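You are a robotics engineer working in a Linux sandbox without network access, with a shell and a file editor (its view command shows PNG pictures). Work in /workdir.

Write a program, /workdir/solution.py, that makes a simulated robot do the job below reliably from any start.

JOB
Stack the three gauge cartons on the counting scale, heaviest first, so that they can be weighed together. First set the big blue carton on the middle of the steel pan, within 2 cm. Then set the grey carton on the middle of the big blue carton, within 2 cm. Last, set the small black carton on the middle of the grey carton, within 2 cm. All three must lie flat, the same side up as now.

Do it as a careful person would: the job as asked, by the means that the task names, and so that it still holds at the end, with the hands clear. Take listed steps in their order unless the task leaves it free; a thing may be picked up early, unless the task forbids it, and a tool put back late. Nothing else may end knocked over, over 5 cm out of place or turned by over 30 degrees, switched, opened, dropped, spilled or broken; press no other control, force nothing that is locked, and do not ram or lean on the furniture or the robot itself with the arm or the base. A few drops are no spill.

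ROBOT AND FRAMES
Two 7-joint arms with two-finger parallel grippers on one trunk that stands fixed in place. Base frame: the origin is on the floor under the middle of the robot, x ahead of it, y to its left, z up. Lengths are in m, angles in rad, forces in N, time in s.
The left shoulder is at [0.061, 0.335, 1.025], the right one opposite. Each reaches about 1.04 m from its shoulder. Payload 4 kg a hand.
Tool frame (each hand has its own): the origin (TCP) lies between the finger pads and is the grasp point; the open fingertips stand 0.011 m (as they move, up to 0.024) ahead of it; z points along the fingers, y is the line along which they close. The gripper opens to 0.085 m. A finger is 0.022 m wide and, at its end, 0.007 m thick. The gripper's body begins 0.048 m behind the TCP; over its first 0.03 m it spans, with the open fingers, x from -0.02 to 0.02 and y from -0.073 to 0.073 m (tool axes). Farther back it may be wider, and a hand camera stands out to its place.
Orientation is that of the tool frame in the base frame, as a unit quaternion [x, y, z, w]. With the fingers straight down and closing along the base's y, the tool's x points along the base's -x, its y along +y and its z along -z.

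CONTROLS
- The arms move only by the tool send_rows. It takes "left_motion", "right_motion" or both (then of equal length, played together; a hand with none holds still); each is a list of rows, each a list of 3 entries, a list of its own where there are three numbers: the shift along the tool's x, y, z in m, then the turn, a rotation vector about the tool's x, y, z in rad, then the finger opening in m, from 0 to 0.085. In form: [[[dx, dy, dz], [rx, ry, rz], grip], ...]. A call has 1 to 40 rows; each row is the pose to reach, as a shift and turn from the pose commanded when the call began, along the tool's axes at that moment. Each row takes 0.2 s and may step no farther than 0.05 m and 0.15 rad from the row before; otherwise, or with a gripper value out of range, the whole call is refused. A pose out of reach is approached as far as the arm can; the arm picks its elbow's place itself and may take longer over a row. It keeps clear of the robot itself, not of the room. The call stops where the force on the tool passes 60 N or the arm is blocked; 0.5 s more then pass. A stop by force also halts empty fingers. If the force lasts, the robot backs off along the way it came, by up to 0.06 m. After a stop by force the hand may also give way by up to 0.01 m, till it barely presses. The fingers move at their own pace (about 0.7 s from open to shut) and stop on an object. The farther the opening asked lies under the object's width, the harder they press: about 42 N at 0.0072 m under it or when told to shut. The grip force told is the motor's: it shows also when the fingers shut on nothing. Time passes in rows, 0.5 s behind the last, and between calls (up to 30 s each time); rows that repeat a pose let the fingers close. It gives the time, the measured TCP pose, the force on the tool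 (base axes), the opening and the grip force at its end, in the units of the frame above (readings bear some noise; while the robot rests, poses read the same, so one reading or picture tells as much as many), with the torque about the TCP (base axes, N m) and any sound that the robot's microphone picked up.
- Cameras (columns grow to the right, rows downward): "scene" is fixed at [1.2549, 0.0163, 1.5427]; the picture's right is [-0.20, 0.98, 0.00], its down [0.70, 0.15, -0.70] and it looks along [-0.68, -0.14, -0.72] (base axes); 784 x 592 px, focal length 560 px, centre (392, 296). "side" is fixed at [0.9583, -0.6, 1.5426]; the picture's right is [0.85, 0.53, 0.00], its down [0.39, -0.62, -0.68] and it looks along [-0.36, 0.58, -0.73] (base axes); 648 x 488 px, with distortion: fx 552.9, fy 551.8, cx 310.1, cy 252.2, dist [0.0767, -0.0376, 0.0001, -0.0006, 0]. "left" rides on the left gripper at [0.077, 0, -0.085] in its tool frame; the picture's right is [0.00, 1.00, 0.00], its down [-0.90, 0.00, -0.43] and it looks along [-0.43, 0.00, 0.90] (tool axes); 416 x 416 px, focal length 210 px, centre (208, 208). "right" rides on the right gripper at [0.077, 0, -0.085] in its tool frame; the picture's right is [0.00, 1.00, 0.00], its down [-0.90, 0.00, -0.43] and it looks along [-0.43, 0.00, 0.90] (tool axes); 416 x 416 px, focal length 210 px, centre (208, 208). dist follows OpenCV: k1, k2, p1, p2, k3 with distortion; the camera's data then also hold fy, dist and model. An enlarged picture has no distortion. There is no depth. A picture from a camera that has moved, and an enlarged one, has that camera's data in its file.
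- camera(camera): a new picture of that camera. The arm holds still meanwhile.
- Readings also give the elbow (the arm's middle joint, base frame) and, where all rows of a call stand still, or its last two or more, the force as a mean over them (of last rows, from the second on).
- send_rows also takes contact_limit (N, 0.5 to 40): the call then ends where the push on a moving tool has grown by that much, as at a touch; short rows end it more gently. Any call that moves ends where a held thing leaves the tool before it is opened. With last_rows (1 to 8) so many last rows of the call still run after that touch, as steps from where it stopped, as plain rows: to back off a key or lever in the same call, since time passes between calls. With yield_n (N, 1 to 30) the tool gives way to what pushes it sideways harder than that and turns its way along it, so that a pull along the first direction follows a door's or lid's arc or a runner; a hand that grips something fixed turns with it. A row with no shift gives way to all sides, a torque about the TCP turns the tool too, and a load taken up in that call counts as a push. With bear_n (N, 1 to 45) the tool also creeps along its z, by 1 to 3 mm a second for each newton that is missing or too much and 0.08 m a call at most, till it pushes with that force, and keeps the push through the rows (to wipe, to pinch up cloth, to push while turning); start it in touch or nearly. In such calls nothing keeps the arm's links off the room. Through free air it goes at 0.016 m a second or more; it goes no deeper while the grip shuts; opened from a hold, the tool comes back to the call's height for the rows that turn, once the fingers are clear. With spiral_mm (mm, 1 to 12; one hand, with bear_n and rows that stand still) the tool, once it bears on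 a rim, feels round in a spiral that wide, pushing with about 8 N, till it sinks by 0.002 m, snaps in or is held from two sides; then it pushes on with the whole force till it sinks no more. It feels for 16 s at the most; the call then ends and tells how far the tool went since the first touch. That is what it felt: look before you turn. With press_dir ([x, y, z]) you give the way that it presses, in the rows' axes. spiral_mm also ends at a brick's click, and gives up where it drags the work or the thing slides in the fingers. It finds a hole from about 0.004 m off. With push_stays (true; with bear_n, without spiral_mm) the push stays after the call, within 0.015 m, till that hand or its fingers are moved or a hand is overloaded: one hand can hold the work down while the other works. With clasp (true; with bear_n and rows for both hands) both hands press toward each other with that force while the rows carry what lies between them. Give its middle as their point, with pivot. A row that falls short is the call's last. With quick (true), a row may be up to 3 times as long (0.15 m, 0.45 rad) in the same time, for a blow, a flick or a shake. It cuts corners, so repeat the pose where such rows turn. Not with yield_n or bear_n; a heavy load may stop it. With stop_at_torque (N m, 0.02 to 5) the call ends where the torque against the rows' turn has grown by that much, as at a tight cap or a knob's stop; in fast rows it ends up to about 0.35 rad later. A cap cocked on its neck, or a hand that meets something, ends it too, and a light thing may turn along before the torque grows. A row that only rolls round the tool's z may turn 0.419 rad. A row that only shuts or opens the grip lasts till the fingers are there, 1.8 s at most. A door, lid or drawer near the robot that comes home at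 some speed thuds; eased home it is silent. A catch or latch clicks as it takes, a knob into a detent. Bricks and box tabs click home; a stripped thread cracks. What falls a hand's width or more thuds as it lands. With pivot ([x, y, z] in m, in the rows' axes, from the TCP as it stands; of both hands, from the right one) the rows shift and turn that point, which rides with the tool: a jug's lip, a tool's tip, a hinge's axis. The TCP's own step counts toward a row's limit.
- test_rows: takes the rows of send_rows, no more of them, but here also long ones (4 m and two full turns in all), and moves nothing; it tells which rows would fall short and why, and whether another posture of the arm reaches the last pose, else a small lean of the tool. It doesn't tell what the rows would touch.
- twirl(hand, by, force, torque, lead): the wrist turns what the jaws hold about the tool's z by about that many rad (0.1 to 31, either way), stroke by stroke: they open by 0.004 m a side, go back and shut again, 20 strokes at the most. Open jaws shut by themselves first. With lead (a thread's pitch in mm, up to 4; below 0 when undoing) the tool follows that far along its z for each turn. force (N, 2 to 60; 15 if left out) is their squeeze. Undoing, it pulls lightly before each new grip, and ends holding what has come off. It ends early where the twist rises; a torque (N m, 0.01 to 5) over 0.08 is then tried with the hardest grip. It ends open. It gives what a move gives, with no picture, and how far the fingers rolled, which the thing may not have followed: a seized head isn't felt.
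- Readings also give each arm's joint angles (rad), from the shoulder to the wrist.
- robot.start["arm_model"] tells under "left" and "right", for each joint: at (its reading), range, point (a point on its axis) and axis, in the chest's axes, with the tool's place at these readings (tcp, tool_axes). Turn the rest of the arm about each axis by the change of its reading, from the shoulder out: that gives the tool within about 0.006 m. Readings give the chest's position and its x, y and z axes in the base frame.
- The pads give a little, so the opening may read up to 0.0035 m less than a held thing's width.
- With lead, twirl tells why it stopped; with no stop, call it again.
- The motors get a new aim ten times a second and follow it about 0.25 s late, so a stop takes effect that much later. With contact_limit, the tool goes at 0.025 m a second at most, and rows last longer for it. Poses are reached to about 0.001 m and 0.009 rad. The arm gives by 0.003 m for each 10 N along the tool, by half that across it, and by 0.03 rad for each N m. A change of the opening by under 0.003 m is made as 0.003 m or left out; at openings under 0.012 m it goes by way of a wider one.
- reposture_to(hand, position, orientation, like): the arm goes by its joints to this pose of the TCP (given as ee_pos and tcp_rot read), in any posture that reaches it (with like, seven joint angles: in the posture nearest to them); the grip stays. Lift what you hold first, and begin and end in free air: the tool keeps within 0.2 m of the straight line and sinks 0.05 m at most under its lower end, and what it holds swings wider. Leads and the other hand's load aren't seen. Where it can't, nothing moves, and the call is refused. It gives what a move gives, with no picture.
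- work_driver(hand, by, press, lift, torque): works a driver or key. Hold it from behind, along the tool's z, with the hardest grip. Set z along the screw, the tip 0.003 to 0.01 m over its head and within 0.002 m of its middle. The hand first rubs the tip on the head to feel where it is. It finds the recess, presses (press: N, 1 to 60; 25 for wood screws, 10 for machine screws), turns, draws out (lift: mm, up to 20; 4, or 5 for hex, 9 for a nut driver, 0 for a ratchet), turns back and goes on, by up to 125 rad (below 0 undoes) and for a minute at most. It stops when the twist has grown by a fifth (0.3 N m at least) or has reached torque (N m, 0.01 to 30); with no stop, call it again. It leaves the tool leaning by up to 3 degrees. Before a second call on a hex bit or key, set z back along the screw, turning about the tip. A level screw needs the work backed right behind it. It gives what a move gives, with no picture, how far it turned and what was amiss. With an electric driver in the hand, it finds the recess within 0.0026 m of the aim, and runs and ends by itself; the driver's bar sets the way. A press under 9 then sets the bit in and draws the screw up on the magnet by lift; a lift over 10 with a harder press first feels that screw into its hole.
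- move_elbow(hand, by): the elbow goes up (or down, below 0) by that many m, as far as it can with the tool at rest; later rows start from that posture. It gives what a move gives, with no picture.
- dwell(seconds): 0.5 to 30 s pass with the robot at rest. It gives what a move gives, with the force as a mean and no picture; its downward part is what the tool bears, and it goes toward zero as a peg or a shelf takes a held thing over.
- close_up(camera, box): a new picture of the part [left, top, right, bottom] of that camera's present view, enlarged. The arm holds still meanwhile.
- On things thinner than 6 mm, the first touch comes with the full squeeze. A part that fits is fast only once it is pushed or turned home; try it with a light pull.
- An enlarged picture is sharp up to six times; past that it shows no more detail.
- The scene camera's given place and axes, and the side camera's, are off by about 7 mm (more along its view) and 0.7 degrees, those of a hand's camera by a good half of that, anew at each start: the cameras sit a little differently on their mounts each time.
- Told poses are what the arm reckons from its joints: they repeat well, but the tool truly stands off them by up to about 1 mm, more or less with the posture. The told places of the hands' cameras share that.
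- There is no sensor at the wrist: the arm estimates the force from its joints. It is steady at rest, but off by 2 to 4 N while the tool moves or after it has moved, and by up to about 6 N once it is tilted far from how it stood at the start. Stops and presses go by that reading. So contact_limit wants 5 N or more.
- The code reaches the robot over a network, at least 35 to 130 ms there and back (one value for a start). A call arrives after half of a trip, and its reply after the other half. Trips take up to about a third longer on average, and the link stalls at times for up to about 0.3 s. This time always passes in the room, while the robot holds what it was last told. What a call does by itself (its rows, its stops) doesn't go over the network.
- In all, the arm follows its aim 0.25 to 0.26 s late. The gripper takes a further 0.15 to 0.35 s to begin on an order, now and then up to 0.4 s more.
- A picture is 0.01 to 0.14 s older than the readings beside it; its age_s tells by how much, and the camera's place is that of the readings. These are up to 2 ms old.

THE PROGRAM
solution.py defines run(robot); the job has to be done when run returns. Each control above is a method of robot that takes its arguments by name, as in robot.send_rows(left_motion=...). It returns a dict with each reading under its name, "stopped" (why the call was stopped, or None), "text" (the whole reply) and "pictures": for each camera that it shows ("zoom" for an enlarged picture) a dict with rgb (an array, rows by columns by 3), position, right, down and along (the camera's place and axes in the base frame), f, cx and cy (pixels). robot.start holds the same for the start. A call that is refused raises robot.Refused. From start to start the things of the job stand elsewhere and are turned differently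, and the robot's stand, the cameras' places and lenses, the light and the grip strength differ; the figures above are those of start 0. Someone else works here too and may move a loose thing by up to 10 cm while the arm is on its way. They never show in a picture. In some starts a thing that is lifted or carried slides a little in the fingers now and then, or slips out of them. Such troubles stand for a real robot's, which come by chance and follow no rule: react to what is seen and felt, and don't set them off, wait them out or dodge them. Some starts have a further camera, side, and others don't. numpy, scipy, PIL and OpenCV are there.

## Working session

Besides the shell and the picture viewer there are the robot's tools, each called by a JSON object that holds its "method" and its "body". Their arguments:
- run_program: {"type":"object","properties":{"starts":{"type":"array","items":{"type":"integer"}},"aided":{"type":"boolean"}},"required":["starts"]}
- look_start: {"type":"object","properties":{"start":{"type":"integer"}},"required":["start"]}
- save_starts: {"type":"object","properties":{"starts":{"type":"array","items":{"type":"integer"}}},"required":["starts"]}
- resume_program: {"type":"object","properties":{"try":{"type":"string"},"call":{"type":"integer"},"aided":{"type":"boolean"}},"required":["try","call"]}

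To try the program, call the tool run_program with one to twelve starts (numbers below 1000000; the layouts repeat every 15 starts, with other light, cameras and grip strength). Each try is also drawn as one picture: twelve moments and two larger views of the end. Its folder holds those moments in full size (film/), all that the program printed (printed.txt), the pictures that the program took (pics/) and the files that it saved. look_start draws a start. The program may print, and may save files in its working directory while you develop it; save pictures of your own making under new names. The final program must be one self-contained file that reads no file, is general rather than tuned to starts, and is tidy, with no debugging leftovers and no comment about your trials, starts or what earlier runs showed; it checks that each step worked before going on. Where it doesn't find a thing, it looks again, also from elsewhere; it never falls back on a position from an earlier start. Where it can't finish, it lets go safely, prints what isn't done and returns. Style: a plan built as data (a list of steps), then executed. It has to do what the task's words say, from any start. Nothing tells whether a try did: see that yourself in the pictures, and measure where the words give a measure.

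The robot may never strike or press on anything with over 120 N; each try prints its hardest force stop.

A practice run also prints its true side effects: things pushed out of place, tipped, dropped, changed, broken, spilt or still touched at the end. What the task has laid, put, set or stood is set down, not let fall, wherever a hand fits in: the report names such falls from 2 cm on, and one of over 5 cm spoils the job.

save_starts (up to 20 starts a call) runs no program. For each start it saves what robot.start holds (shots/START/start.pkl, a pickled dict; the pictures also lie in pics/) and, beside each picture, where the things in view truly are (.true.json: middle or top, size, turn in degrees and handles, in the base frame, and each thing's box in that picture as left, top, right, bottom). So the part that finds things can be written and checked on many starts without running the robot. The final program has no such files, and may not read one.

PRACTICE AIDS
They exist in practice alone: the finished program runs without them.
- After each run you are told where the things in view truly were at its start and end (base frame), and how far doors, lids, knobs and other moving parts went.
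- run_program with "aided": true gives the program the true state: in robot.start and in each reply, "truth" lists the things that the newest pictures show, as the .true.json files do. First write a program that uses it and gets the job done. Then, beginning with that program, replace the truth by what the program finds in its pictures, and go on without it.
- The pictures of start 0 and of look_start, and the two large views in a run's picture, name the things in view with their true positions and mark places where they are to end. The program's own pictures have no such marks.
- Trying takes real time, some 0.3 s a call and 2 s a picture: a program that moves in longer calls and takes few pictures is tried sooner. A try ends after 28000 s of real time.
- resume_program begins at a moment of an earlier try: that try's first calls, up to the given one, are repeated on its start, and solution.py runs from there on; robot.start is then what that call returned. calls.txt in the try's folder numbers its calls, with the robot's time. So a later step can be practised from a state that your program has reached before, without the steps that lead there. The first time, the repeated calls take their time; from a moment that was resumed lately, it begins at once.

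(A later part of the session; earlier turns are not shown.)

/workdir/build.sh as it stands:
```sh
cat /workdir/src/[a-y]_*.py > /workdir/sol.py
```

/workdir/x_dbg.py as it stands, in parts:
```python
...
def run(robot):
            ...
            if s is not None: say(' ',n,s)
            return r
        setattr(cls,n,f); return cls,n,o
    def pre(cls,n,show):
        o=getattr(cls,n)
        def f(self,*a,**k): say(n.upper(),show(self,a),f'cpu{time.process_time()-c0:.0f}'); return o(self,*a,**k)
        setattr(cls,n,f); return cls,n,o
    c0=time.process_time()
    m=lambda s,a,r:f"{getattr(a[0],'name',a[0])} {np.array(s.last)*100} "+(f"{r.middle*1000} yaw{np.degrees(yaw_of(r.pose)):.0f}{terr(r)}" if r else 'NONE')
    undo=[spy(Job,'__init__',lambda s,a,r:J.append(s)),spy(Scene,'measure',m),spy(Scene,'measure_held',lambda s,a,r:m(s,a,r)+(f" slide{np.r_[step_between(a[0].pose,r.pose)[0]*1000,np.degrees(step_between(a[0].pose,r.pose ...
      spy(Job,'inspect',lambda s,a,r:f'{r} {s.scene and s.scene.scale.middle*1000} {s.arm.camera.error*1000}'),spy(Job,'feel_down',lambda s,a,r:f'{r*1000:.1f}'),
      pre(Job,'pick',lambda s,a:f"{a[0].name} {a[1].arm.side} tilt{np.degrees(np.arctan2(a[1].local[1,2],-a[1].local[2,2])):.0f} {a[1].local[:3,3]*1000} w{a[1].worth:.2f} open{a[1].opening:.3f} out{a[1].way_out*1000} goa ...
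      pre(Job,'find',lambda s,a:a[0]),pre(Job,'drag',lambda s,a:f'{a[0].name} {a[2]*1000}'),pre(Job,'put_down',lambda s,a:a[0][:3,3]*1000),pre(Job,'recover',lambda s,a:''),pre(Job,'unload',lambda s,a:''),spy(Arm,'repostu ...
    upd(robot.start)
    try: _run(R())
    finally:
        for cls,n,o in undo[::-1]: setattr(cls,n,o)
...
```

```bash
cd /workdir; cat src/c_arm.py src/d_scene.py src/e_plan.py
```

```text
# ---------------------------------------------------------------------------------- arms

class Setback(Exception):
    """A step did not work out; it may be tried again from a fresh look."""


UPPER_ARM, FOREARM, WRIST_TO_TCP = 0.4207, 0.3144, 0.3095
ELBOW_MASS, WRIST_MASS, HAND_MASS = 1.98, 1.95, 1.04      # the arm's mass, lumped at three points
SHOULDER_MOMENT = 3.43                                    # kg m that the shoulder holds up
EASY_POSTURE = (-0.6, 0.8, -1.3, 1.8, 1.2, 0.7, -0.8)     # elbow up and out, wrist mid-range
EYE, GAZE = (0.077, 0, -0.085), (-0.36, 0, 0.93)          # a clear line of sight of a hand camera


def corner(side, other_side, opposite):
    """The angle of a triangle between two of its sides."""
    return np.arccos(np.clip((side ** 2 + other_side ** 2 - opposite ** 2)
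                             / (2 * side * other_side), -1, 1))


def limb(start, end, radius):
    """A box round one link of an arm."""
    turn = Rotation.align_vectors([end - start], [(0, 0, 1)])[0].as_rotvec()
    box = (-radius, radius, -radius, radius, -radius, np.linalg.norm(end - start) + radius)
    return Thing("arm", Shape((box,)), frame(start, turn))


class Arm:
    """One arm with its gripper and camera. readings is shared by both arms."""

    def __init__(self, robot, side, readings):
        self.robot, self.side, self.readings = robot, side, readings
        self.camera = Camera(0.003, 0.005)
        self.opening = OPEN
        self.shoulder = readings["chest position"] + (
            np.array(readings["arm_model"][side]["point"][1]) @ readings["chest axes"])

    def read(self, name):
        return np.array(self.readings[f"{self.side}_{name}"], float)

    @property
    def pose(self):
        return frame(self.read("ee_pos"), Rotation.from_quat(self.read("tcp_rot")).as_rotvec())

    @property
    def width(self):
        return float(self.read("width"))

    @property
    def hand(self):
        return Thing("hand", hand_shape(round(min(self.width, OPEN), 4)), self.pose)

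    @property
    def parts(self):
        elbow, wrist = self.read("elbow"), apply(self.pose, (0, 0, -WRIST_TO_TCP))
        return [self.hand, limb(self.shoulder, elbow, 0.05), limb(elbow, wrist, 0.045)]

    def heading_to(self, point):
        return np.arctan2(point[1] - self.shoulder[1], point[0] - self.shoulder[0])

    def slack(self, poses, lift=0.0, load=0.0):
        """About how far (m) tool poses lie inside the limits of elbow, wrist and shoulder."""
        along = poses[..., :3, 2]
        reach = poses[..., :3, 3] + (0, 0, lift) - WRIST_TO_TCP * along - self.shoulder
        span, out = np.linalg.norm(reach, axis=-1), np.linalg.norm(reach[..., :2], axis=-1)
        outward, slope = (reach * along)[..., :2].sum(-1) / out, np.arctan2(out, -reach[..., 2])
        upper_arm = slope + corner(span, UPPER_ARM, FOREARM)
        forearm = slope - corner(span, FOREARM, UPPER_ARM)
        bend = np.arccos(np.clip(np.sin(forearm) * outward - np.cos(forearm) * along[..., 2], -1, 1))
        moment = (ELBOW_MASS * UPPER_ARM * np.sin(upper_arm) + WRIST_MASS * out
                  + (HAND_MASS + load) * (out + WRIST_TO_TCP * outward))
        return np.min([span - 0.27, UPPER_ARM + FOREARM - 0.005 - span, (1.9 - bend) / 4,
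                       out - 0.16, (SHOULDER_MOMENT - moment) / 5], axis=0)

    def viewpoint(self, target, heading, tilt, distance):
        """A tool pose in reach, turned about as asked, from which the camera looks at a point."""
        sight = np.add(EYE, np.multiply(GAZE, distance))
        choices = sorted(itertools.product(turns(10), np.radians(np.arange(-10, 71, 5))),
                         key=lambda choice: abs(choice[0]) + 2 * abs(choice[1] - tilt))
        for turn, lean in choices:
            tool = tool_pose((0, 0, 0), heading + turn, lean)
            tool = shifted(tool, target - apply(tool, sight))
            if self.slack(tool) > 0.02:
                return tool
        raise Setback(f"the {self.side} hand cannot look there")

    def call(self, control, **arguments):
        try:
            reply = getattr(self.robot, control)(**arguments)
        except self.robot.Refused as refusal:
            raise Setback(f"{control} was refused: {refusal}") from None
        if control != "test_rows":
            self.readings.update(reply)
        return reply

    def rows(self, poses):
        steps = (step_between(self.pose, pose) for pose in poses)
        return {f"{self.side}_motion": [[list(shift), list(turn), float(self.opening)]
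                                        for shift, turn in steps]}

    def way(self, waypoints, shift_step, turn_step):
        return [pose for start, end in zip([self.pose] + waypoints, waypoints)
                for pose in line(start, end, shift_step, turn_step)]

    def can_follow(self, waypoints):
        reply = self.call("test_rows", **self.rows(self.way(waypoints, 0.15, 0.45)[:40]))
        return "every row is in reach" in reply["text"]

    def follow(self, waypoints, pace=0.03, **options):
        """Go through the waypoints; returns why the robot stopped early, or None."""
        poses = self.way(waypoints, pace, 0.1)
        for first in range(0, len(poses), 28):
            stopped = self.call("send_rows", **self.rows(poses[first:first + 28]), **options)["stopped"]
            if stopped:
                return stopped
        return None

    def is_at(self, pose, within=0.005):
        shift, turn = step_between(self.pose, pose)
        return np.linalg.norm(shift) < within and np.linalg.norm(turn) < 8 * within

    def move(self, waypoints, pace=0.03, **options):
        stopped = self.follow(waypoints, pace, **options)
        if not stopped and not self.is_at(waypoints[-1]) and self.is_at(waypoints[-1], 0.03):
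            stopped = self.follow(waypoints[-1:], 0.01, **options)
        if stopped or not self.is_at(waypoints[-1]):
            raise Setback(f"the {self.side} arm did not arrive ({stopped or 'out of reach'})")

    def grip(self, opening):
        self.opening = min(opening, OPEN)
        self.follow([self.pose])

    def holds(self, width):
        return abs(self.width - width) < 0.004 and self.read("grasp_force") > 3

    def is_wound_up(self):
        """Whether the wrist is near the end of its turn."""
        return abs(self.read("joint angles")[[4, 6]]).max() > 2.1

    def reposture(self, pose, easy=True):
        """Go to a pose by the joints; False if there is no way."""
        try:
            self.call("reposture_to", hand=self.side, position=list(pose[:3, 3]),
                      orientation=list(Rotation.from_matrix(pose[:3, :3]).as_quat()),
                      **({"like": list(EASY_POSTURE)} if easy else {}))
        except Setback:
            return False
        return self.is_at(pose, 0.02)

    def look(self):
        picture = self.robot.camera(camera=self.side)["pictures"][self.side]
        return View(self.camera, picture, [self.hand])

# --------------------------------------------------------------------------------- scene

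def locate_scale(views, centre, span, cell, heights):
    """The (likeness, pose) of the scale that suits all the views best."""
    yaws, found = turns(3), []
    for z in heights:
        plane = level((*centre[:2], z), 0)
        scores = np.mean([match_edges(view, SCALE, plane, span, cell, yaws) for view in views], 0)
        found += peaks(scores, plane, cell, yaws, 1, span)
    return max(found, key=lambda sight: sight[0])


class Bench:
    """A map of the bench round the scale: how far it goes, and what unknown things lie on it."""
    CELL, CELLS, CLUTTER_HEIGHT = 0.0025, 200, 0.023

    def __init__(self, scale):
        self.plane = scale.pose @ frame((0, -0.15, -SCALE.height))
        self.height = self.plane[2, 3]
        self.points = plane_points(self.plane, self.CELLS, self.CELL)
        self.near_scale = scale.distance(self.points) < 0.12
        self.strangeness = np.full(self.near_scale.shape, np.inf)
        self.to_edge = self.to_clutter = None

    def learn_tones(self, views, things):
        seen = [view.rectified(self.plane, self.CELLS, self.CELL, things) for view in views]
        near = np.concatenate([image[valid & self.near_scale] for image, valid in seen])
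        if len(near) > 500:
            views[0].camera.bench = np.median(near, axis=0)

    def update(self, views, things):
        """Where one of the views shows bare bench, nothing lies; what none shows stays as it was."""
        fresh = np.full(self.near_scale.shape, np.inf)
        for view in views:
            image, valid = view.rectified(self.plane, self.CELLS, self.CELL, things)
            bright, pink, blue = np.moveaxis(cv2.blur(image, (3, 3)) - view.camera.bench, -1, 0)
            odd = np.maximum(pink - 0.1 * bright - 0.7 * np.minimum(blue + 0.02, 0), blue - 0.15)
            valid = ndimage.binary_erosion(valid, iterations=2)
            fresh[valid] = np.minimum(fresh, odd)[valid]
        self.strangeness = np.where(np.isfinite(fresh), fresh, self.strangeness)
        for thing in things:
            self.strangeness[thing.distance(self.points) < 0.004] = np.inf
        if self.to_edge is None:
            self.outline_bench()
        clutter = np.isfinite(self.strangeness) & (self.strangeness > 0.11) & (self.to_edge > 0.008)
        clutter = ndimage.binary_fill_holes(ndimage.binary_opening(clutter, np.ones((4, 4))))
        self.to_clutter = self.CELL * np.maximum(ndimage.distance_transform_edt(~clutter) - 0.5, 0)

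    def outline_bench(self):
        parts, _ = ndimage.label(ndimage.binary_opening(self.strangeness < 0.07, np.ones((7, 7))))
        bare = np.isin(parts, np.unique(parts[self.near_scale & (parts > 0)]))
        inside = np.zeros(bare.shape, np.uint8)
        if bare.any():
            cv2.fillConvexPoly(inside, cv2.convexHull(np.argwhere(bare.T).astype(np.int32)), 1)
        self.to_edge = self.CELL * ndimage.distance_transform_edt(inside)

    def at(self, table, points):
        cells = apply(inverse(self.plane), points)[:, 1::-1] / self.CELL + self.CELLS
        return table[tuple(np.clip(np.round(cells).astype(int), 0, 2 * self.CELLS).T)]

    def distance(self, points):
        above = np.maximum(points[:, 2] - self.height - self.CLUTTER_HEIGHT, 0)
        return np.hypot(self.at(self.to_clutter, points), above)


class Scene:
    """Where the scale and the cartons are, as far as the pictures have shown it."""

    def __init__(self, scale):
        self.scale, self.bench, self.cartons = scale, Bench(scale), {}

    def things(self, without=None):
        return [self.scale] + [carton for name, carton in self.cartons.items() if name != without]

    def clearance(self, points, without=None):
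        """Least distance of some points from the scale, the cartons and unknown things."""
        points = points[points[:, 2] < self.scale.middle[2] + 0.15]
        return min(thing.distance(points).min(initial=0.1)
                   for thing in self.things(without) + [self.bench])

    def align(self, view):
        """Correct a fixed camera's mount by how it shows the scale."""
        yaws, pose = turns(2, 2), self.scale.pose
        (_, seen), = peaks(match_edges(view, SCALE, pose, 0.04, 0.003, yaws), pose, 0.003, yaws, 1, 0.05)
        view.camera.error[:3] += (pose[:3, 3] - seen[:3, 3]) @ view.told[:3, :3]
        fit(self.scale, view.camera.doubt, [view], (0.008, 0.005, 0.003, 0.003), camera=view.camera)

    def sightings(self, name, view, centre, span, bottoms, count=1):
        """The best (likeness, pose) pairs for a carton that lies at one of the given heights."""
        shape, yaws, found = CARTONS[name], turns(7.5), []
        for bottom in bottoms:
            plane = level((*centre[:2], bottom + shape.height), 0)
            scores = match(view, shape, plane, span, 0.003, yaws, self.things(name), view.camera.bench)
            found += peaks(scores, plane, 0.003, yaws, count, 0.04)
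        return sorted(found, key=lambda sight: -sight[0])[:count]

    def guesses(self, name, views):
        """Likely poses of a carton anywhere round the scale, the best first."""
        bottoms = (self.bench.height, self.scale.middle[2] + 0.03)
        found = [sight for view in views
                 for sight in self.sightings(name, view, self.bench.plane[:3, 3], 0.5, bottoms, 4)]
        poses = []
        for likeness, pose in sorted(found, key=lambda sight: -sight[0]):
            if likeness > 0.4 and all(apart(pose, other) > 0.06 for other in poses):
                poses.append(pose)
        return poses

    def resting_heights(self, name):
        return [self.bench.height] + [thing.middle[2] for thing in self.things(name)]

    def measure(self, name, view, guess, least_likeness=0.45):
        """The carton near a guessed pose, measured by its edges, or None if it is not there.

        It is taken to lie flat on something known, unless its edges clearly say otherwise.
        """
        shape, others, yaws = CARTONS[name], self.things(name), turns(2.5, 10)
        scores = match(view, shape, guess, 0.012, 0.0015, yaws, others)
        (likeness, pose), = peaks(scores, guess, 0.0015, yaws, 1, 0.012)
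        carton, radii = Thing(name, shape, pose), (0.005, 0.003, 0.002)
        share = fit(carton, (0.004, 0.004, 0.008, 0.1, 0.1, 0.05), [view], radii, others)
        height = min(np.add(self.resting_heights(name), shape.height),
                     key=lambda z: abs(z - carton.middle[2]))
        if abs(height - carton.middle[2]) < 0.013 and lean_of(carton.pose) < 0.22:
            eye = view.pose[:3, 3]
            place = eye + (carton.middle - eye) * (height - eye[2]) / (carton.middle[2] - eye[2])
            flat = carton.at(level(place, yaw_of(carton.pose)))
            flat_share = fit(flat, (0.004, 0.004, 0.0003, 0.001, 0.001, 0.05), [view], radii, others)
            if flat_share > share - 0.25:
                carton, share = flat, max(share, flat_share)
        self.last = (likeness, share)
        return carton if likeness > least_likeness and share > 0.6 else None

    def seek(self, name, view, centre, span):
        """Like measure, where the carton may have any turn and lie at any height."""
        top = max(self.resting_heights(name))
        bottoms = np.arange(self.bench.height, top + 0.01, SCALE.height / 5)
        (likeness, pose), = self.sightings(name, view, centre, span, bottoms)
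        return self.measure(name, view, pose) if likeness > 0.45 else None

    def measure_held(self, carton, view, pivot):
        """A held carton's pose; it may have slid in the fingers and swung about the pivot."""
        found = []
        for swing, sink in itertools.product(turns(6, 30), (0, 0.006, 0.012)):
            plane = raised(pivot @ frame(turn=(0, swing, 0)) @ inverse(pivot) @ carton.pose, -sink)
            scores = match(view, carton.shape, plane, 0.03, 0.0015, [0.0])
            found += peaks(scores, plane, 0.0015, [0.0], 1, 0.03)
        likeness, pose = max(found, key=lambda sight: sight[0])
        seen = carton.at(pose)
        share = fit(seen, (0.002, 0.004, 0.004, 0.08, 0.01, 0.02), [view], (0.004, 0.003, 0.002))
        self.last = (likeness, share)
        return seen if likeness > 0.3 and share > 0.6 else None

    def shown_share(self, carton, view):
        x0, x1, y0, y1, _ = carton.shape.patches[0]
        top = np.stack(np.meshgrid(np.linspace(x0, x1, 6), np.linspace(y0, y1, 10), [0]), -1)
        return view.shows(apply(carton.pose, top.reshape(-1, 3)), self.things(carton.name)).mean()

    def track(self, name, view):
        """Bring a known carton's pose up to date if the view shows it.

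        If it is gone, it has either been moved with what lay on it, or it is forgotten.
        """
        known = self.cartons[name]
        if self.shown_share(known, view) < 0.6:
            return
        seen = self.measure(name, view, known.pose) or self.seek(name, view, known.middle, 0.12)
        for other in self.things(name)[1:]:
            bottom = raised(other.pose, -other.shape.height)
            if not seen and abs(bottom[2, 3] - known.middle[2]) < 0.004:
                seen = known.at(bottom)
        if seen:
            self.cartons[name] = seen
        else:
            del self.cartons[name]

# ------------------------------------------------------------------------------ planning

HOVER = 0.025       # height from which a carton is set down
FLOAT = 0.004       # height at which a carton is drawn out from under something


@dataclass
class Grasp:
    arm: Arm
    local: np.ndarray       # the tool's pose in the carton's frame
    opening: float          # with which the fingers go down beside it
    goal: np.ndarray        # where the carton goes
    way_out: np.ndarray     # the sideways shift before it is lifted
    worth: float


def hand_skin(pose, opening):
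    return apply(pose, box_skin(hand_shape(round(opening, 4)).boxes))


@lru_cache(maxsize=None)
def holds(shape):
    """Ways to hold a carton across its width: tool poses in its frame, and their merits."""
    hand = hand_shape(shape.width)
    x0, x1, _, _, z0, z1 = hand.boxes[0]
    pad = np.stack(np.meshgrid(np.linspace(x0, x1, 12), [0], np.linspace(z0, z1, 20)), -1).reshape(-1, 3)
    rest = box_skin(hand.boxes)
    rest = rest[rest[:, 2] < z0 - 0.001]
    depths = [depth for depth in (0.009, 0.012, 0.015, 0.02, 0.025) if depth < shape.height - 0.0025]
    poses, merits = [], []
    for heading, tilt, depth in itertools.product(
            (np.pi / 2, -np.pi / 2), np.radians(np.arange(-16, 69, 4)), depths):
        tool = tool_pose((0, 0, 0), heading, tilt)
        tool = raised(tool, -depth - apply(tool, pad)[:, 2].min())
        touching = apply(tool, pad)[apply(tool, pad)[:, 2] < 0]
        for offset in (0, -0.012, 0.012, -0.022, 0.022):
            pose = shifted(tool, (0, offset - touching[:, 1].mean(), 0))
            body = apply(pose, rest)
            if box_distance(body, shape.boxes).min() > 0.0019 and body[:, 2].min() > 0.007 - shape.height:
                poses.append(pose)
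                merits.append(depth / 0.025 - 0.25 * abs(tilt - 0.7) - 35 * abs(offset))
    return np.array(poses), np.array(merits)


def plan_grasp(scene, carton, goals, arms, failed):
    """The best grasp that takes a carton to one of the (pose, cost) goals, or None.

    arms pairs each arm with a cost. Tool poses like those in failed are avoided.
    """
    if not goals:
        return None
    locals_, merits = holds(carton.shape)
    tools = carton.pose @ locals_
    for pose in failed:
        alike = np.einsum("nij,ij->n", tools[:, :3, :3], pose[:3, :3]) > 2.98
        merits = merits - alike * (np.linalg.norm(tools[:, :3, 3] - pose[:3, 3], axis=1) < 0.03)
    targets, costs = (np.array(column) for column in zip(*goals))
    ends, mass, options = targets[:, None] @ locals_, carton.shape.mass, []
    for arm, cost in arms:
        slack = np.minimum(np.minimum(*(arm.slack(tools, lift, mass) for lift in (0, 0.1))),
                           np.minimum(*(arm.slack(ends, lift, mass) for lift in (0, HOVER))))
        worth = np.where(slack > 0, merits - cost - costs[:, None] + 33 * np.minimum(slack, 0.018), -np.inf)
        for hold, goal in enumerate(worth.argmax(0)):
            if slack[goal, hold] > 0:
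                options += [(worth[goal, hold], gap, arm, hold, goal) for gap in (0.0075, 0.005, 0.003)]
    best, best_worth = None, -np.inf
    for worth, gap, arm, hold, goal in sorted(options, key=lambda o: -o[0] - 200 * o[1]):
        if worth + 200 * gap <= best_worth:
            break
        opening, room = carton.shape.width + 2 * gap, gap
        for pose in [raised(tools[hold], lift) for lift in (0, 0.02, 0.04)] + [ends[goal, hold]]:
            room = min(room, scene.clearance(hand_skin(pose, opening), carton.name))
            if room < 0.002 or worth + 200 * room <= best_worth:
                break
        else:
            best, best_worth = (arm, locals_[hold], opening, targets[goal]), worth + 200 * room
    way_out = plan_way_out(scene, carton, best[1]) if best else None
    return None if way_out is None else Grasp(*best, way_out, best_worth)


def plan_way_out(scene, carton, hold):
    """The sideways shift, mostly none, after which a held carton can be lifted straight up."""
    points = np.concatenate([carton.skin, hand_skin(carton.pose @ hold, carton.shape.width)])
    points = points + (0, 0, FLOAT)
    now = scene.clearance(points, carton.name)

    def room(shift):
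        way = [shift * part for part in (0.3, 0.6, 1)]
        way += [shift + (0, 0, lift) for lift in np.arange(0.01, 0.1, 0.01)]
        return min(scene.clearance(points + step, carton.name) for step in way)

    shifts = [np.zeros(3)] + [apply(level((0, 0, 0), yaw_of(carton.pose) + turn), (length, 0, 0))
                              for length in (0.012, 0.025, 0.04, 0.06) for turn in turns(45)]
    return next((shift for shift in shifts if room(shift) > min(now, 0.006) - 0.0005), None)


def opening_shifts(scene, carton, arm):
    """Free shifts of a carton along the bench that give the hand more room at it, best first."""
    locals_, merits = holds(carton.shape)
    tools = [carton.pose @ level((0, 0, 0), turn) @ locals_[merits.argmax()] for turn in (0, np.pi)]
    hand = hand_skin(max(tools, key=arm.slack), min(carton.shape.width + 0.015, OPEN))
    skin, bench, found = carton.skin + (0, 0, FLOAT), scene.bench, []

    def measures(shift):
        return (min(scene.clearance(hand + shift, carton.name), 0.012),
                min(scene.clearance(skin + shift, carton.name), 0.004),
                min(bench.at(bench.to_edge, [carton.middle + shift])[0], 0.03))

    first_room, first_gap, first_footing = measures(np.zeros(3))
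    for turn in turns(7.5):
        for length in np.arange(0.01, 0.19, 0.01):
            shift = apply(level((0, 0, 0), yaw_of(carton.pose) + turn), (length, 0, 0))
            room, gap, footing = measures(shift)
            if gap < first_gap - 0.0015 or footing < first_footing - 0.005:
                break
            if room > first_room + 0.003 and length > 0.015:
                found.append((room + gap + footing - 0.03 * length, shift))
    return [shift for _, shift in sorted(found, key=lambda choice: -choice[0])]


def plan_drag(scene, carton, arm, opening):
    """How to draw a hemmed-in carton into the open with the fingertips on its top.

    Returns the tool pose that touches it and the shift, or None.
    """
    tip = (-0.011, 0, finger_advance(opening) + 0.011)
    for shift in opening_shifts(scene, carton, arm)[:30:3]:
        for tilt, heading in itertools.product(np.radians((10, 25, 40, 55)), turns(30)):
            tool = tool_pose((0, 0, 0), yaw_of(carton.pose) + heading, tilt)
            tool = shifted(tool, carton.middle - apply(tool, tip))
            poses = [raised(tool, 0.04), tool] + line(tool, shifted(tool, shift), 0.02, 0.1)
            if arm.slack(np.array(poses)).min() > 0.02 and all(
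                    scene.clearance(hand_skin(pose, opening), carton.name) > 0.004 for pose in poses):
                return tool, shift
    return None


def stack_goals(shape, support):
    """Poses on the middle of a support, the more costly the less they are in line with it."""
    return [(level(support.middle + (0, 0, shape.height), yaw_of(support.pose) + turn),
             0.5 * abs(wrap(2 * turn))) for turn in turns(5)]


def spare_goals(scene, carton):
    """Poses on bare bench in front of the scale that suit both arms, the roomier the cheaper."""
    goals, bench = [], scene.bench
    for x, y in itertools.product(np.arange(-0.3, 0.31, 0.025), np.arange(-0.45, -0.24, 0.02)):
        place = apply(scene.scale.pose, (x, y, carton.shape.height - SCALE.height))
        pose = level(place, np.arctan2(-place[0], place[1]))
        skin = carton.at(pose).skin
        if bench.at(bench.to_edge, skin).min() > 0.008:
            room = scene.clearance(skin, carton.name)
            if room > 0.015:
                cost = 30 * (0.045 - min(room, 0.045)) + abs(place[1])
                goals += [(pose @ level((0, 0, 0), turn), cost) for turn in (0, np.pi)]
    cheapest = min((cost for _, cost in goals), default=0)
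    return [(pose, cost - cheapest) for pose, cost in goals]
```

```bash
cd /workdir; cat src/f_job.py
```

```text
# ----------------------------------------------------------------------------------- job

TOLERANCE = 0.011       # from the middle; leaves room for the cameras' error within the 2 cm
SQUEEZE = 0.005         # how far under a carton's width the fingers are asked to close
GOOD_GRASP = 1.7        # worth under which a carton is first brought into the open
CHANGE_OF_ARM = 0.25    # what a grasp must be worth more for the other arm to take over
DRAG_OPENING = 0.02
HIGH_VIEWS = ((-0.12, -35, 40, 0.42), (-0.12, 35, 40, 0.42))
LOW_VIEWS = ((-0.2, 30, 25, 0.3), (-0.12, 35, 45, 0.3), (-0.15, 0, 60, 0.3), (-0.12, -40, 45, 0.3),
             (-0.2, -30, 25, 0.3), (-0.15, 0, 25, 0.3), (-0.16, 0, 40, 0.24))


class Job:
    """The robot's skills, and what it knows while it uses them."""

    def __init__(self, robot):
        self.robot, self.readings = robot, dict(robot.start)
        self.arms = [Arm(robot, side, self.readings) for side in ("left", "right")]
        self.fixed = {name: Camera(0.006, 0.009) for name in ("scene", "side")
                      if name in robot.start["pictures"]}
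        self.arm = None         # the one at work; the other is parked
        self.scene = None
        self.held = None        # the carton in the hand, with its pose in the tool frame
        self.failed = []        # tool poses of grasps that did not work
        self.eased = set()      # cartons that have been brought into the open

    # Moving

    def rest_place(self, arm):
        return arm.shoulder + (0.24, 0.115 * np.sign(arm.shoulder[1]), 0.125)

    def park(self, arm):
        place = self.rest_place(arm)
        if arm is self.arm:
            self.rise()
            arm.reposture(tool_pose(place, 0, 0.1))
            self.arm = None
        if np.linalg.norm(arm.pose[:3, 3] - place) > 0.02:
            arm.follow([no_lower_than(arm.pose, place[2]), shifted(arm.pose, place - arm.pose[:3, 3])])

    def nearer_arm(self, scale_pose):
        front = apply(scale_pose, (0, -0.5, 0))
        return min(self.arms, key=lambda arm: np.linalg.norm(arm.shoulder - front))

    def use(self, arm):
        if self.arm not in (None, arm):
            self.park(self.arm)
        self.arm = arm
        if self.scene and arm.camera.bench is None:
            views = self.circle(self.scene.scale.pose, HIGH_VIEWS + LOW_VIEWS)
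            calibrate(arm.camera, views)
            self.scene.bench.learn_tones(views, self.scene.things())

    def high_over(self, pose):
        """A pose in reach, near the given one and high enough to change posture at."""
        floor = self.scene.scale.middle[2] + 0.27 if self.scene else self.arm.shoulder[2] + 0.1
        pose = no_lower_than(pose, floor)
        heading = self.arm.heading_to(pose[:3, 3])
        shifts = sorted(np.arange(-0.3, 0.21, 0.02), key=abs)
        near = np.array([shifted(pose, s * np.array([np.cos(heading), np.sin(heading), 0])) for s in shifts])
        return near[np.minimum(self.arm.slack(near), 0.03).argmax()]

    def rise(self):
        self.arm.follow([raised(self.arm.pose, 0.04), self.high_over(raised(self.arm.pose, 0.04))])

    def route(self, goal):
        """Waypoints to a pose: up, across with room to spare, and down."""
        start = self.arm.pose
        if not self.scene:
            return [goal]
        points = hand_skin(np.eye(4), max(self.arm.opening, self.arm.width))
        if self.held:
            points = np.concatenate([points, self.held.skin])
        for floor in np.arange(min(start[2, 3], goal[2, 3]), self.scene.bench.height + 0.6, 0.015):
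            ends = [no_lower_than(start, floor), no_lower_than(goal, floor)]
            clouds = (apply(pose, points) for pose in ends[:1] + line(*ends, 0.02, 0.1))
            if all(cloud[:, 2].min() > self.scene.bench.height + 0.035
                   and self.scene.clearance(cloud) > 0.018 for cloud in clouds):
                return ends + [goal]
        raise Setback("there is no clear way for the hand")

    def change_posture(self, goal):
        """Go by the joints to a pose high over a goal, if need be by way of the rest place."""
        arm, pose = self.arm, self.high_over(goal)
        self.rise()
        if not arm.reposture(pose) and not self.held:
            arm.reposture(tool_pose(self.rest_place(arm), 0, 0.1))
            if not arm.reposture(pose):
                arm.reposture(pose, easy=False)

    def travel(self, goal, fresh_posture=False):
        if fresh_posture or not self.arm.can_follow(self.route(goal)):
            self.change_posture(goal)
        self.arm.move(self.route(goal))

    def feel_down(self, pose, pace):
        """Go down toward a pose till something is met; returns the height still missing."""
        arm = self.arm
        for _ in range(4):
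            height = arm.pose[2, 3]
            stopped = arm.follow([pose], pace, contact_limit=6)
            if not stopped or height - arm.pose[2, 3] < 0.0015 or arm.pose[2, 3] - pose[2, 3] < 0.002:
                break
        return arm.pose[2, 3] - pose[2, 3]

    # Looking

    def overview(self):
        parts = [part for arm in self.arms for part in arm.parts] + self.load()
        return [View(camera, self.robot.camera(camera=name)["pictures"][name], parts)
                for name, camera in self.fixed.items()]

    def load(self):
        return [self.held.at(self.arm.pose @ self.held.pose)] if self.held else []

    def circle(self, scale_pose, plan):
        """Hand pictures of the scale, each planned as (place along it, turn, tilt, distance)."""
        radial, views = self.arm.heading_to(scale_pose[:3, 3]), []
        heading = radial + np.clip(wrap(yaw_of(scale_pose) + np.pi / 2 - radial), -0.4, 0.4)
        for y, turn, tilt, distance in plan:
            pose = self.arm.viewpoint(apply(scale_pose, (0, y, 0)), heading + np.radians(turn),
                                      np.radians(tilt), distance)
            self.travel(pose, fresh_posture=(y, turn, tilt, distance) == HIGH_VIEWS[0])
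            views.append(self.arm.look())
        return views

    def wide_views(self):
        """Pictures to find the scale in: from the fixed cameras, then from each hand in turn."""
        yield from self.overview()
        for arm, heading in itertools.product(self.arms, turns(45, 45)):
            self.use(arm)
            place = arm.shoulder + (0.5 * np.cos(heading), 0.5 * np.sin(heading), 0.2)
            arm.reposture(tool_pose(place, heading, 0.9))
            yield arm.look()

    def survey(self):
        """Find the scale, calibrate the cameras on it, and map the cartons and the bench."""
        self.withdraw()
        middle = np.mean([arm.shoulder for arm in self.arms], axis=0)
        for view in self.wide_views():
            likeness, pose = locate_scale([view], middle + (0.6, 0, 0), 0.8, 0.007,
                                          middle[2] + np.arange(-0.28, 0.03, 0.04))
            if likeness > 0.45 and self.inspect(pose):
                return
        raise Setback("the scale was not found")

    def inspect(self, pose):
        """Measure the scale at a guessed pose with the nearer hand; False if it is not there."""
        self.use(self.nearer_arm(pose))
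        views = self.circle(pose, HIGH_VIEWS)
        likeness, pose = locate_scale(views, pose[:3, 3], 0.18, 0.005,
                                      pose[2, 3] + np.arange(-0.12, 0.13, 0.02))
        if likeness < 0.45:
            return False
        views += self.circle(pose, LOW_VIEWS)
        calibrate(self.arm.camera, views)
        scale = Thing("scale", SCALE, pose)
        if fit(scale, (0.01, 0.01, 0.01, 0.0003, 0.0003, 0.03), views, (0.014, 0.008, 0.004, 0.003)) < 0.6:
            return False
        scene = Scene(scale)
        scene.bench.learn_tones(views, [scale])
        for name in CARTONS:
            for view in views[:2]:
                for guess in scene.guesses(name, [view])[:1]:
                    carton = name not in scene.cartons and scene.seek(name, view, guess[:3, 3], 0.05)
                    if carton:
                        scene.cartons[name] = carton
        scene.bench.update(views, scene.things())
        self.scene = scene
        return True

    def fixed_views(self):
        views = self.overview()
        for view in views:
            if view.camera.bench is None:
                self.scene.align(view)
                self.scene.bench.learn_tones([view], self.scene.things())
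        return [view for view in views if view.camera.bench is not None]

    def look_at(self, pose, distance=0.24):
        """A hand picture of a carton's place, taken along its length from the arm's side."""
        radial = self.arm.heading_to(pose[:3, 3])
        heading = radial + wrap(2 * (yaw_of(pose) + np.pi / 2 - radial)) / 2
        self.travel(self.arm.viewpoint(pose[:3, 3], heading, 0.7, distance))
        return self.arm.look()

    def places_to_look(self, name):
        scene = self.scene
        if name in scene.cartons:
            yield scene.cartons.pop(name).pose
        self.rise()
        yield from scene.guesses(name, self.fixed_views())[:3]
        for x, y in ((0, -0.3), (0, 0), (0.22, -0.3), (-0.2, -0.3), (-0.2, 0), (0.24, 0)):
            view = self.look_at(scene.scale.pose @ frame((x, y, -0.04)), 0.4)
            yield from scene.guesses(name, [view])[:1]

    def find(self, name):
        """Measure a carton from close by, and with it whatever lies round it."""
        scene = self.scene
        for place in self.places_to_look(name):
            view = self.look_at(place)
            carton = scene.measure(name, view, place) or scene.seek(name, view, place[:3, 3], 0.14)
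            if carton and apart(carton.pose, place) > 0.03:
                view = self.look_at(carton.pose)
                carton = scene.measure(name, view, carton.pose)
            if carton:
                scene.cartons[name] = carton
                for other in CARTONS:
                    if other in scene.cartons and other != name:
                        scene.track(other, view)
                scene.bench.update([view], scene.things())
                return carton
        raise Setback(f"the {name} carton was not found")

    # Handling

    def take(self, carton, goals):
        """Take a carton up and return the goal that suits the grasp.

        Where there is no good grasp, the carton is only brought into the open: returns None.
        """
        scene, name = self.scene, carton.name
        arms = [(arm, 0 if arm is self.arm else CHANGE_OF_ARM) for arm in self.arms]
        direct = plan_grasp(scene, carton, goals, arms, self.failed)
        if not direct or (direct.worth < GOOD_GRASP and name not in self.eased):
            self.eased.add(name)
            aside = plan_grasp(scene, carton, spare_goals(scene, carton), arms, self.failed)
            is_good = aside and aside.worth > GOOD_GRASP
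            drag = not is_good and plan_drag(scene, carton, self.arm, DRAG_OPENING)
            if drag:
                self.drag(carton, *drag)
                return None
            if is_good or (aside and not direct):
                self.pick(carton, aside)
                self.put_down(aside.goal)
                return None
        if not direct:
            raise Setback(f"the fingers have no room at the {name} carton")
        self.pick(carton, direct)
        return direct.goal

    def approach(self, carton, grasp):
        """Bring the open hand over a carton, in a posture that will also do for the way on."""
        self.use(grasp.arm)
        arm, tool, end = self.arm, carton.pose @ grasp.local, grasp.goal @ grasp.local
        arm.opening = grasp.opening
        way_on = [tool, no_lower_than(tool, end[2, 3] + HOVER), raised(end, HOVER), end]
        for fresh_posture in (False, True):
            self.travel(shifted(tool, carton.pose[:3, 2] * 0.045), fresh_posture)
            if (fresh_posture or not arm.is_wound_up()) and arm.can_follow(way_on):
                return
        self.failed.append(tool)
        raise Setback(f"the arm cannot carry the {carton.name} carton with this grasp")

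    def pick(self, carton, grasp):
        self.approach(carton, grasp)
        arm, name = self.arm, carton.name
        carton = self.still_there(carton)
        tool = carton.pose @ grasp.local
        arm.move([shifted(tool, carton.pose[:3, 2] * 0.04)])
        if self.feel_down(tool, 0.005) > 0.003:
            self.failed.append(tool)
            raise Setback(f"the fingers met something beside the {name} carton")
        carton = self.still_there(carton)
        arm.grip(carton.shape.width - SQUEEZE)
        if not arm.holds(carton.shape.width):
            self.failed.append(tool)
            raise Setback(f"the fingers did not get hold of the {name} carton")
        self.held = self.scene.cartons.pop(name).at(inverse(arm.pose) @ carton.pose)
        out = shifted(raised(arm.pose, FLOAT), grasp.way_out)
        arm.move([raised(arm.pose, FLOAT), out, raised(out, 0.03)], 0.01)
        arm.move([no_lower_than(arm.pose, (grasp.goal @ grasp.local)[2, 3] + HOVER)], 0.02)

    def still_there(self, carton):
        view = self.arm.look()
        seen = self.scene.measure(carton.name, view, carton.pose, 0.25)
        if not seen or apart(seen.pose, carton.pose) > 0.006:
            raise Setback(f"the {carton.name} carton is no longer where it was")
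        self.scene.cartons[carton.name] = seen
        return seen

    def check_hold(self):
        """Look how the held carton sits in the fingers; returns the picture."""
        arm, (carton,) = self.arm, self.load()
        if not arm.holds(carton.shape.width):
            raise Setback(f"the {carton.name} carton has slipped out")
        view = arm.look()
        seen = self.scene.measure_held(carton, view, arm.pose @ frame((0, 0, 0.008)))
        if seen:
            shift, turn = step_between(carton.pose, seen.pose)
            slide = frame((0, beyond(shift[1], 0.003), min(beyond(shift[2], 0.003), 0)),
                          (beyond(turn[0], 0.1), 0, 0))
            self.held = self.held.at(self.held.pose @ slide)
        view.blockers += self.load()
        return view

    def tool_for(self, goal):
        """The tool pose that puts the held carton at a goal, as level as the arm's reach allows."""
        tool = goal @ inverse(self.held.pose)
        swung = np.array([goal @ frame(turn=(swing, 0, 0)) @ inverse(goal) @ tool
                          for swing in sorted(turns(2, 30), key=abs)])
        return swung[np.minimum(self.arm.slack(swung, HOVER, self.held.shape.mass), 0.001).argmax()]

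    def put_down(self, goal):
        arm, name = self.arm, self.held.name
        for _ in range(2):
            self.travel(raised(self.tool_for(goal), HOVER))
            self.check_hold()
            if arm.is_at(raised(self.tool_for(goal), HOVER), 0.004):
                break
        arm.move([raised(self.tool_for(goal), HOVER - 0.005)], 0.005)
        if not 0.001 < self.feel_down(raised(self.tool_for(goal), -0.016), 0.0015) < 0.033:
            raise Setback(f"the {name} carton did not meet its support at the right height")
        self.release()

    def release(self):
        arm, (carton,) = self.arm, self.load()
        arm.grip(carton.shape.width + 0.012)
        self.scene.cartons[carton.name] = carton.at(level(carton.middle, yaw_of(carton.pose)))
        self.held = None
        arm.follow([shifted(arm.pose, (0, 0, 0.045) - 0.03 * arm.pose[:3, 2] * (1, 1, 0))], 0.015)
        arm.opening = OPEN

    def set_aside(self, name):
        carton = self.find(name)
        goal = self.take(carton, spare_goals(self.scene, carton))
        if self.held:
            self.put_down(goal)

    def drag(self, carton, tool, shift):
        arm = self.arm
        arm.opening = DRAG_OPENING
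        self.travel(raised(tool, 0.04))
        arm.move([raised(tool, 0.01)], 0.01)
        if not 0.001 < self.feel_down(raised(tool, -0.008), 0.0015) < 0.014:
            raise Setback(f"the fingertips missed the {carton.name} carton")
        arm.follow([shifted(arm.pose, shift)], 0.005, bear_n=8, press_dir=list(-arm.pose[2, :3]))
        self.scene.cartons[carton.name] = carton.at(shifted(carton.pose, shift))
        arm.follow([raised(arm.pose, 0.05)], 0.015)
        arm.opening = OPEN

    def refuges(self):
        """Places on the bench for the held carton that suit the present grasp, the best first."""
        arm, held, hold = self.arm, self.held, inverse(self.held.pose)
        goals = sorted(spare_goals(self.scene, held), key=lambda goal: goal[1])
        return [pose for pose, _ in goals if arm.slack(pose @ hold, 0, held.shape.mass) > 0.02
                and self.scene.clearance(hand_skin(pose @ hold, OPEN)) > 0.003]

    def unload(self):
        """Set the held carton down on a free place or, failing that, on what is under it."""
        for goal in self.refuges()[:30:10]:
            try:
                return self.put_down(goal)
            except Setback:
                if not self.arm.holds(self.held.shape.width):
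                    return None
        (carton,) = self.load()
        self.feel_down(raised(self.arm.pose, self.scene.bench.height - carton.middle[2]), 0.004)
        return self.release()

    def recover(self):
        """After a setback: set down what is still held, and get the hand up into free air."""
        arm = self.arm
        if self.held and arm.holds(self.held.shape.width):
            self.unload()
        if self.held:
            (carton,), self.held = self.load(), None
            place = (*carton.middle[:2], self.scene.bench.height + carton.shape.height)
            self.scene.cartons[carton.name] = carton.at(level(place, yaw_of(carton.pose)))
        if arm:
            if arm.read("grasp_force") > 3:
                arm.grip(arm.width + 0.008)
            arm.follow([raised(arm.pose, 0.05)], 0.015)
            arm.opening = OPEN

    # The steps of the plan, and their checks

    def thing(self, name):
        return self.scene and (self.scene.scale if name == "scale" else self.scene.cartons.get(name))

    def lies_on(self, name, support, within=TOLERANCE):
        upper, lower = self.thing(name), self.thing(support)
        return bool(upper and lower and apart(upper.pose, lower.pose) < within
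                    and abs(upper.middle[2] - upper.shape.height - lower.middle[2]) < 0.008
                    and lean_of(upper.pose) < 0.1)

    def cover_of(self, thing, without):
        """The name of the highest carton that lies over the middle of a thing, if any."""
        over = [carton for carton in self.scene.cartons.values()
                if carton.name != without and carton.middle[2] > thing.middle[2] + 0.01
                and carton.distance(np.append(thing.middle[:2], carton.middle[2])) < 0.045]
        return max(over, key=lambda carton: carton.middle[2]).name if over else None

    def stack(self, name, support):
        """Work toward a carton lying on the middle of its support."""
        self.use(self.arm or self.nearer_arm(self.scene.scale.pose))
        known = self.thing(name)
        cover = known and self.cover_of(known, name)
        if cover and self.lies_on(cover, name, 0.07):
            return self.set_aside(cover)
        carton = self.find(name)
        if self.lies_on(name, support) or not self.thing(support):
            return None
        cover = self.cover_of(self.thing(support), name)
        if cover:
            return self.set_aside(cover)
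        base = self.thing(support)
        goal = self.take(carton, stack_goals(carton.shape, base))
        if self.held:
            if support != "scale":
                self.check_support(base, goal)
            self.put_down(goal)
            self.find(name)
        return None

    def check_support(self, base, goal):
        """On the way to a goal, look whether its support still lies there."""
        scene, end = self.scene, raised(self.tool_for(goal), HOVER + 0.015)
        back = (self.arm.pose[:3, 3] - end[:3, 3]) * (1, 1, 0)
        self.travel(shifted(end, back * min(0.17 / (np.linalg.norm(back) + 1e-6), 1)))
        view = self.check_hold()
        if scene.shown_share(base, view) < 0.6:
            view = max(self.fixed_views(), key=lambda v: scene.shown_share(base, v), default=view)
        scene.track(base.name, view)
        now = scene.cartons.get(base.name)
        if not now or apart(now.pose, base.pose) > 0.008:
            raise Setback(f"the {base.name} carton has been moved")

    def is_surveyed(self):
        return self.scene is not None

    def withdraw(self):
        for arm in sorted(self.arms, key=lambda arm: arm is not self.arm):
            self.park(arm)

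    def is_withdrawn(self):
        return bool(self.scene) and all(
            self.scene.clearance(arm.hand.skin) > 0.09 and apart(arm.pose, self.scene.scale.pose) > 0.25
            for arm in self.arms)


# ---------------------------------------------------------------------------------- plan

@dataclass(frozen=True)
class Step:
    what: str
    do: object
    is_done: object
    arguments: tuple = ()
    tries: int = 3


PLAN = [
    Step("find the scale and the cartons", Job.survey, Job.is_surveyed),
    Step("set the blue carton on the middle of the pan", Job.stack, Job.lies_on, ("blue", "scale"), 10),
    Step("set the grey carton on the blue one", Job.stack, Job.lies_on, ("grey", "blue"), 10),
    Step("set the black carton on the grey one", Job.stack, Job.lies_on, ("black", "grey"), 10),
    Step("take the hands clear", Job.withdraw, Job.is_withdrawn),
]


def open_steps(job):
    return [step for step in PLAN if not step.is_done(job, *step.arguments)]


def attempt(what, action, *arguments):
    """Whether an action ran through. A ValueError comes of pictures that allow no measurement."""
    try:
        action(*arguments)
    except (Setback, ValueError) as trouble:
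        print(f"{what}: {trouble}")
        return False
    return True


def run(robot):
    """Always work on the first step that does not hold, so that what comes undone is redone."""
    job, tries = Job(robot), dict.fromkeys(PLAN, 0)
    while steps := open_steps(job):
        step = steps[0]
        if tries[step] == step.tries:
            attempt("give up", job.withdraw)
            break
        tries[step] += 1
        if not attempt(step.what, step.do, job, *step.arguments):
            attempt("recover", job.recover)
    for step in open_steps(job):
        print(f"not done: {step.what}")
```

```bash
cd /workdir; sed -i '/self.last = /d' src/d_scene.py; sed -i 's/ {np.array(s.last)\*100} / /' x_dbg.py; sh build.sh; cp sol.py solution.py; python -c "import solution"; python -m pyflakes solution.py 2>&1 | head; awk 'length>104{print FILENAME": "FNR": "length}' solution.py; grep -n "truth\|open(\|pickle\|last" solution.py; cat rep.py; ls runs; ls runs/011 | head -30
```

```text
python3.13: No module named pyflakes
solution.py: 523: 105
solution.py: 534: 106
solution.py: 783: 105
solution.py: 898: 105
solution.py: 911: 106
solution.py: 934: 108
solution.py: 1090: 109
solution.py: 1188: 107
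import sys,glob,re
for d in sorted(glob.glob(f'/workdir/runs/{sys.argv[1]}_*'),key=lambda d:int(d.split('start')[-1])):
    L=open(d+'/dbg.txt').read().splitlines(); print('==',d.split('/')[-1],L[-1])
    for l in L:
        s=l.strip(); m=re.search(r'slide\[(.*)\]',s)
        big=m and max(abs(float(v)) for v in m.group(1).split())>float(sys.argv[2] if len(sys.argv)>2 else 7)
        if s.startswith(('!','TEST','DRAG')) or 'NONE' in s or big or 'left the tool' in s and s.startswith('send') or s.startswith('PICK') and len(sys.argv)>3: print('  ',s[:170])
002_start2
003_start2
004_start0
004_start2
004_start6
004_start8
005_start1
005_start11
005_start13
005_start3
005_start5
005_start9
006_start0
007_start1
007_start11
007_start14
007_start2
007_start3
007_start5
007_start7
007_start9
008_start7
009_start7
010_start10
010_start13
010_start14
010_start4
010_start5
010_start6
010_start7
010_start9
011_start15
011_start16
011_start17
011_start18
011_start19
011_start20
011_start21
011_start22
011_start23
011_start24
011_start26
011_start27ls: cannot access 'runs/011': No such file or directory
```

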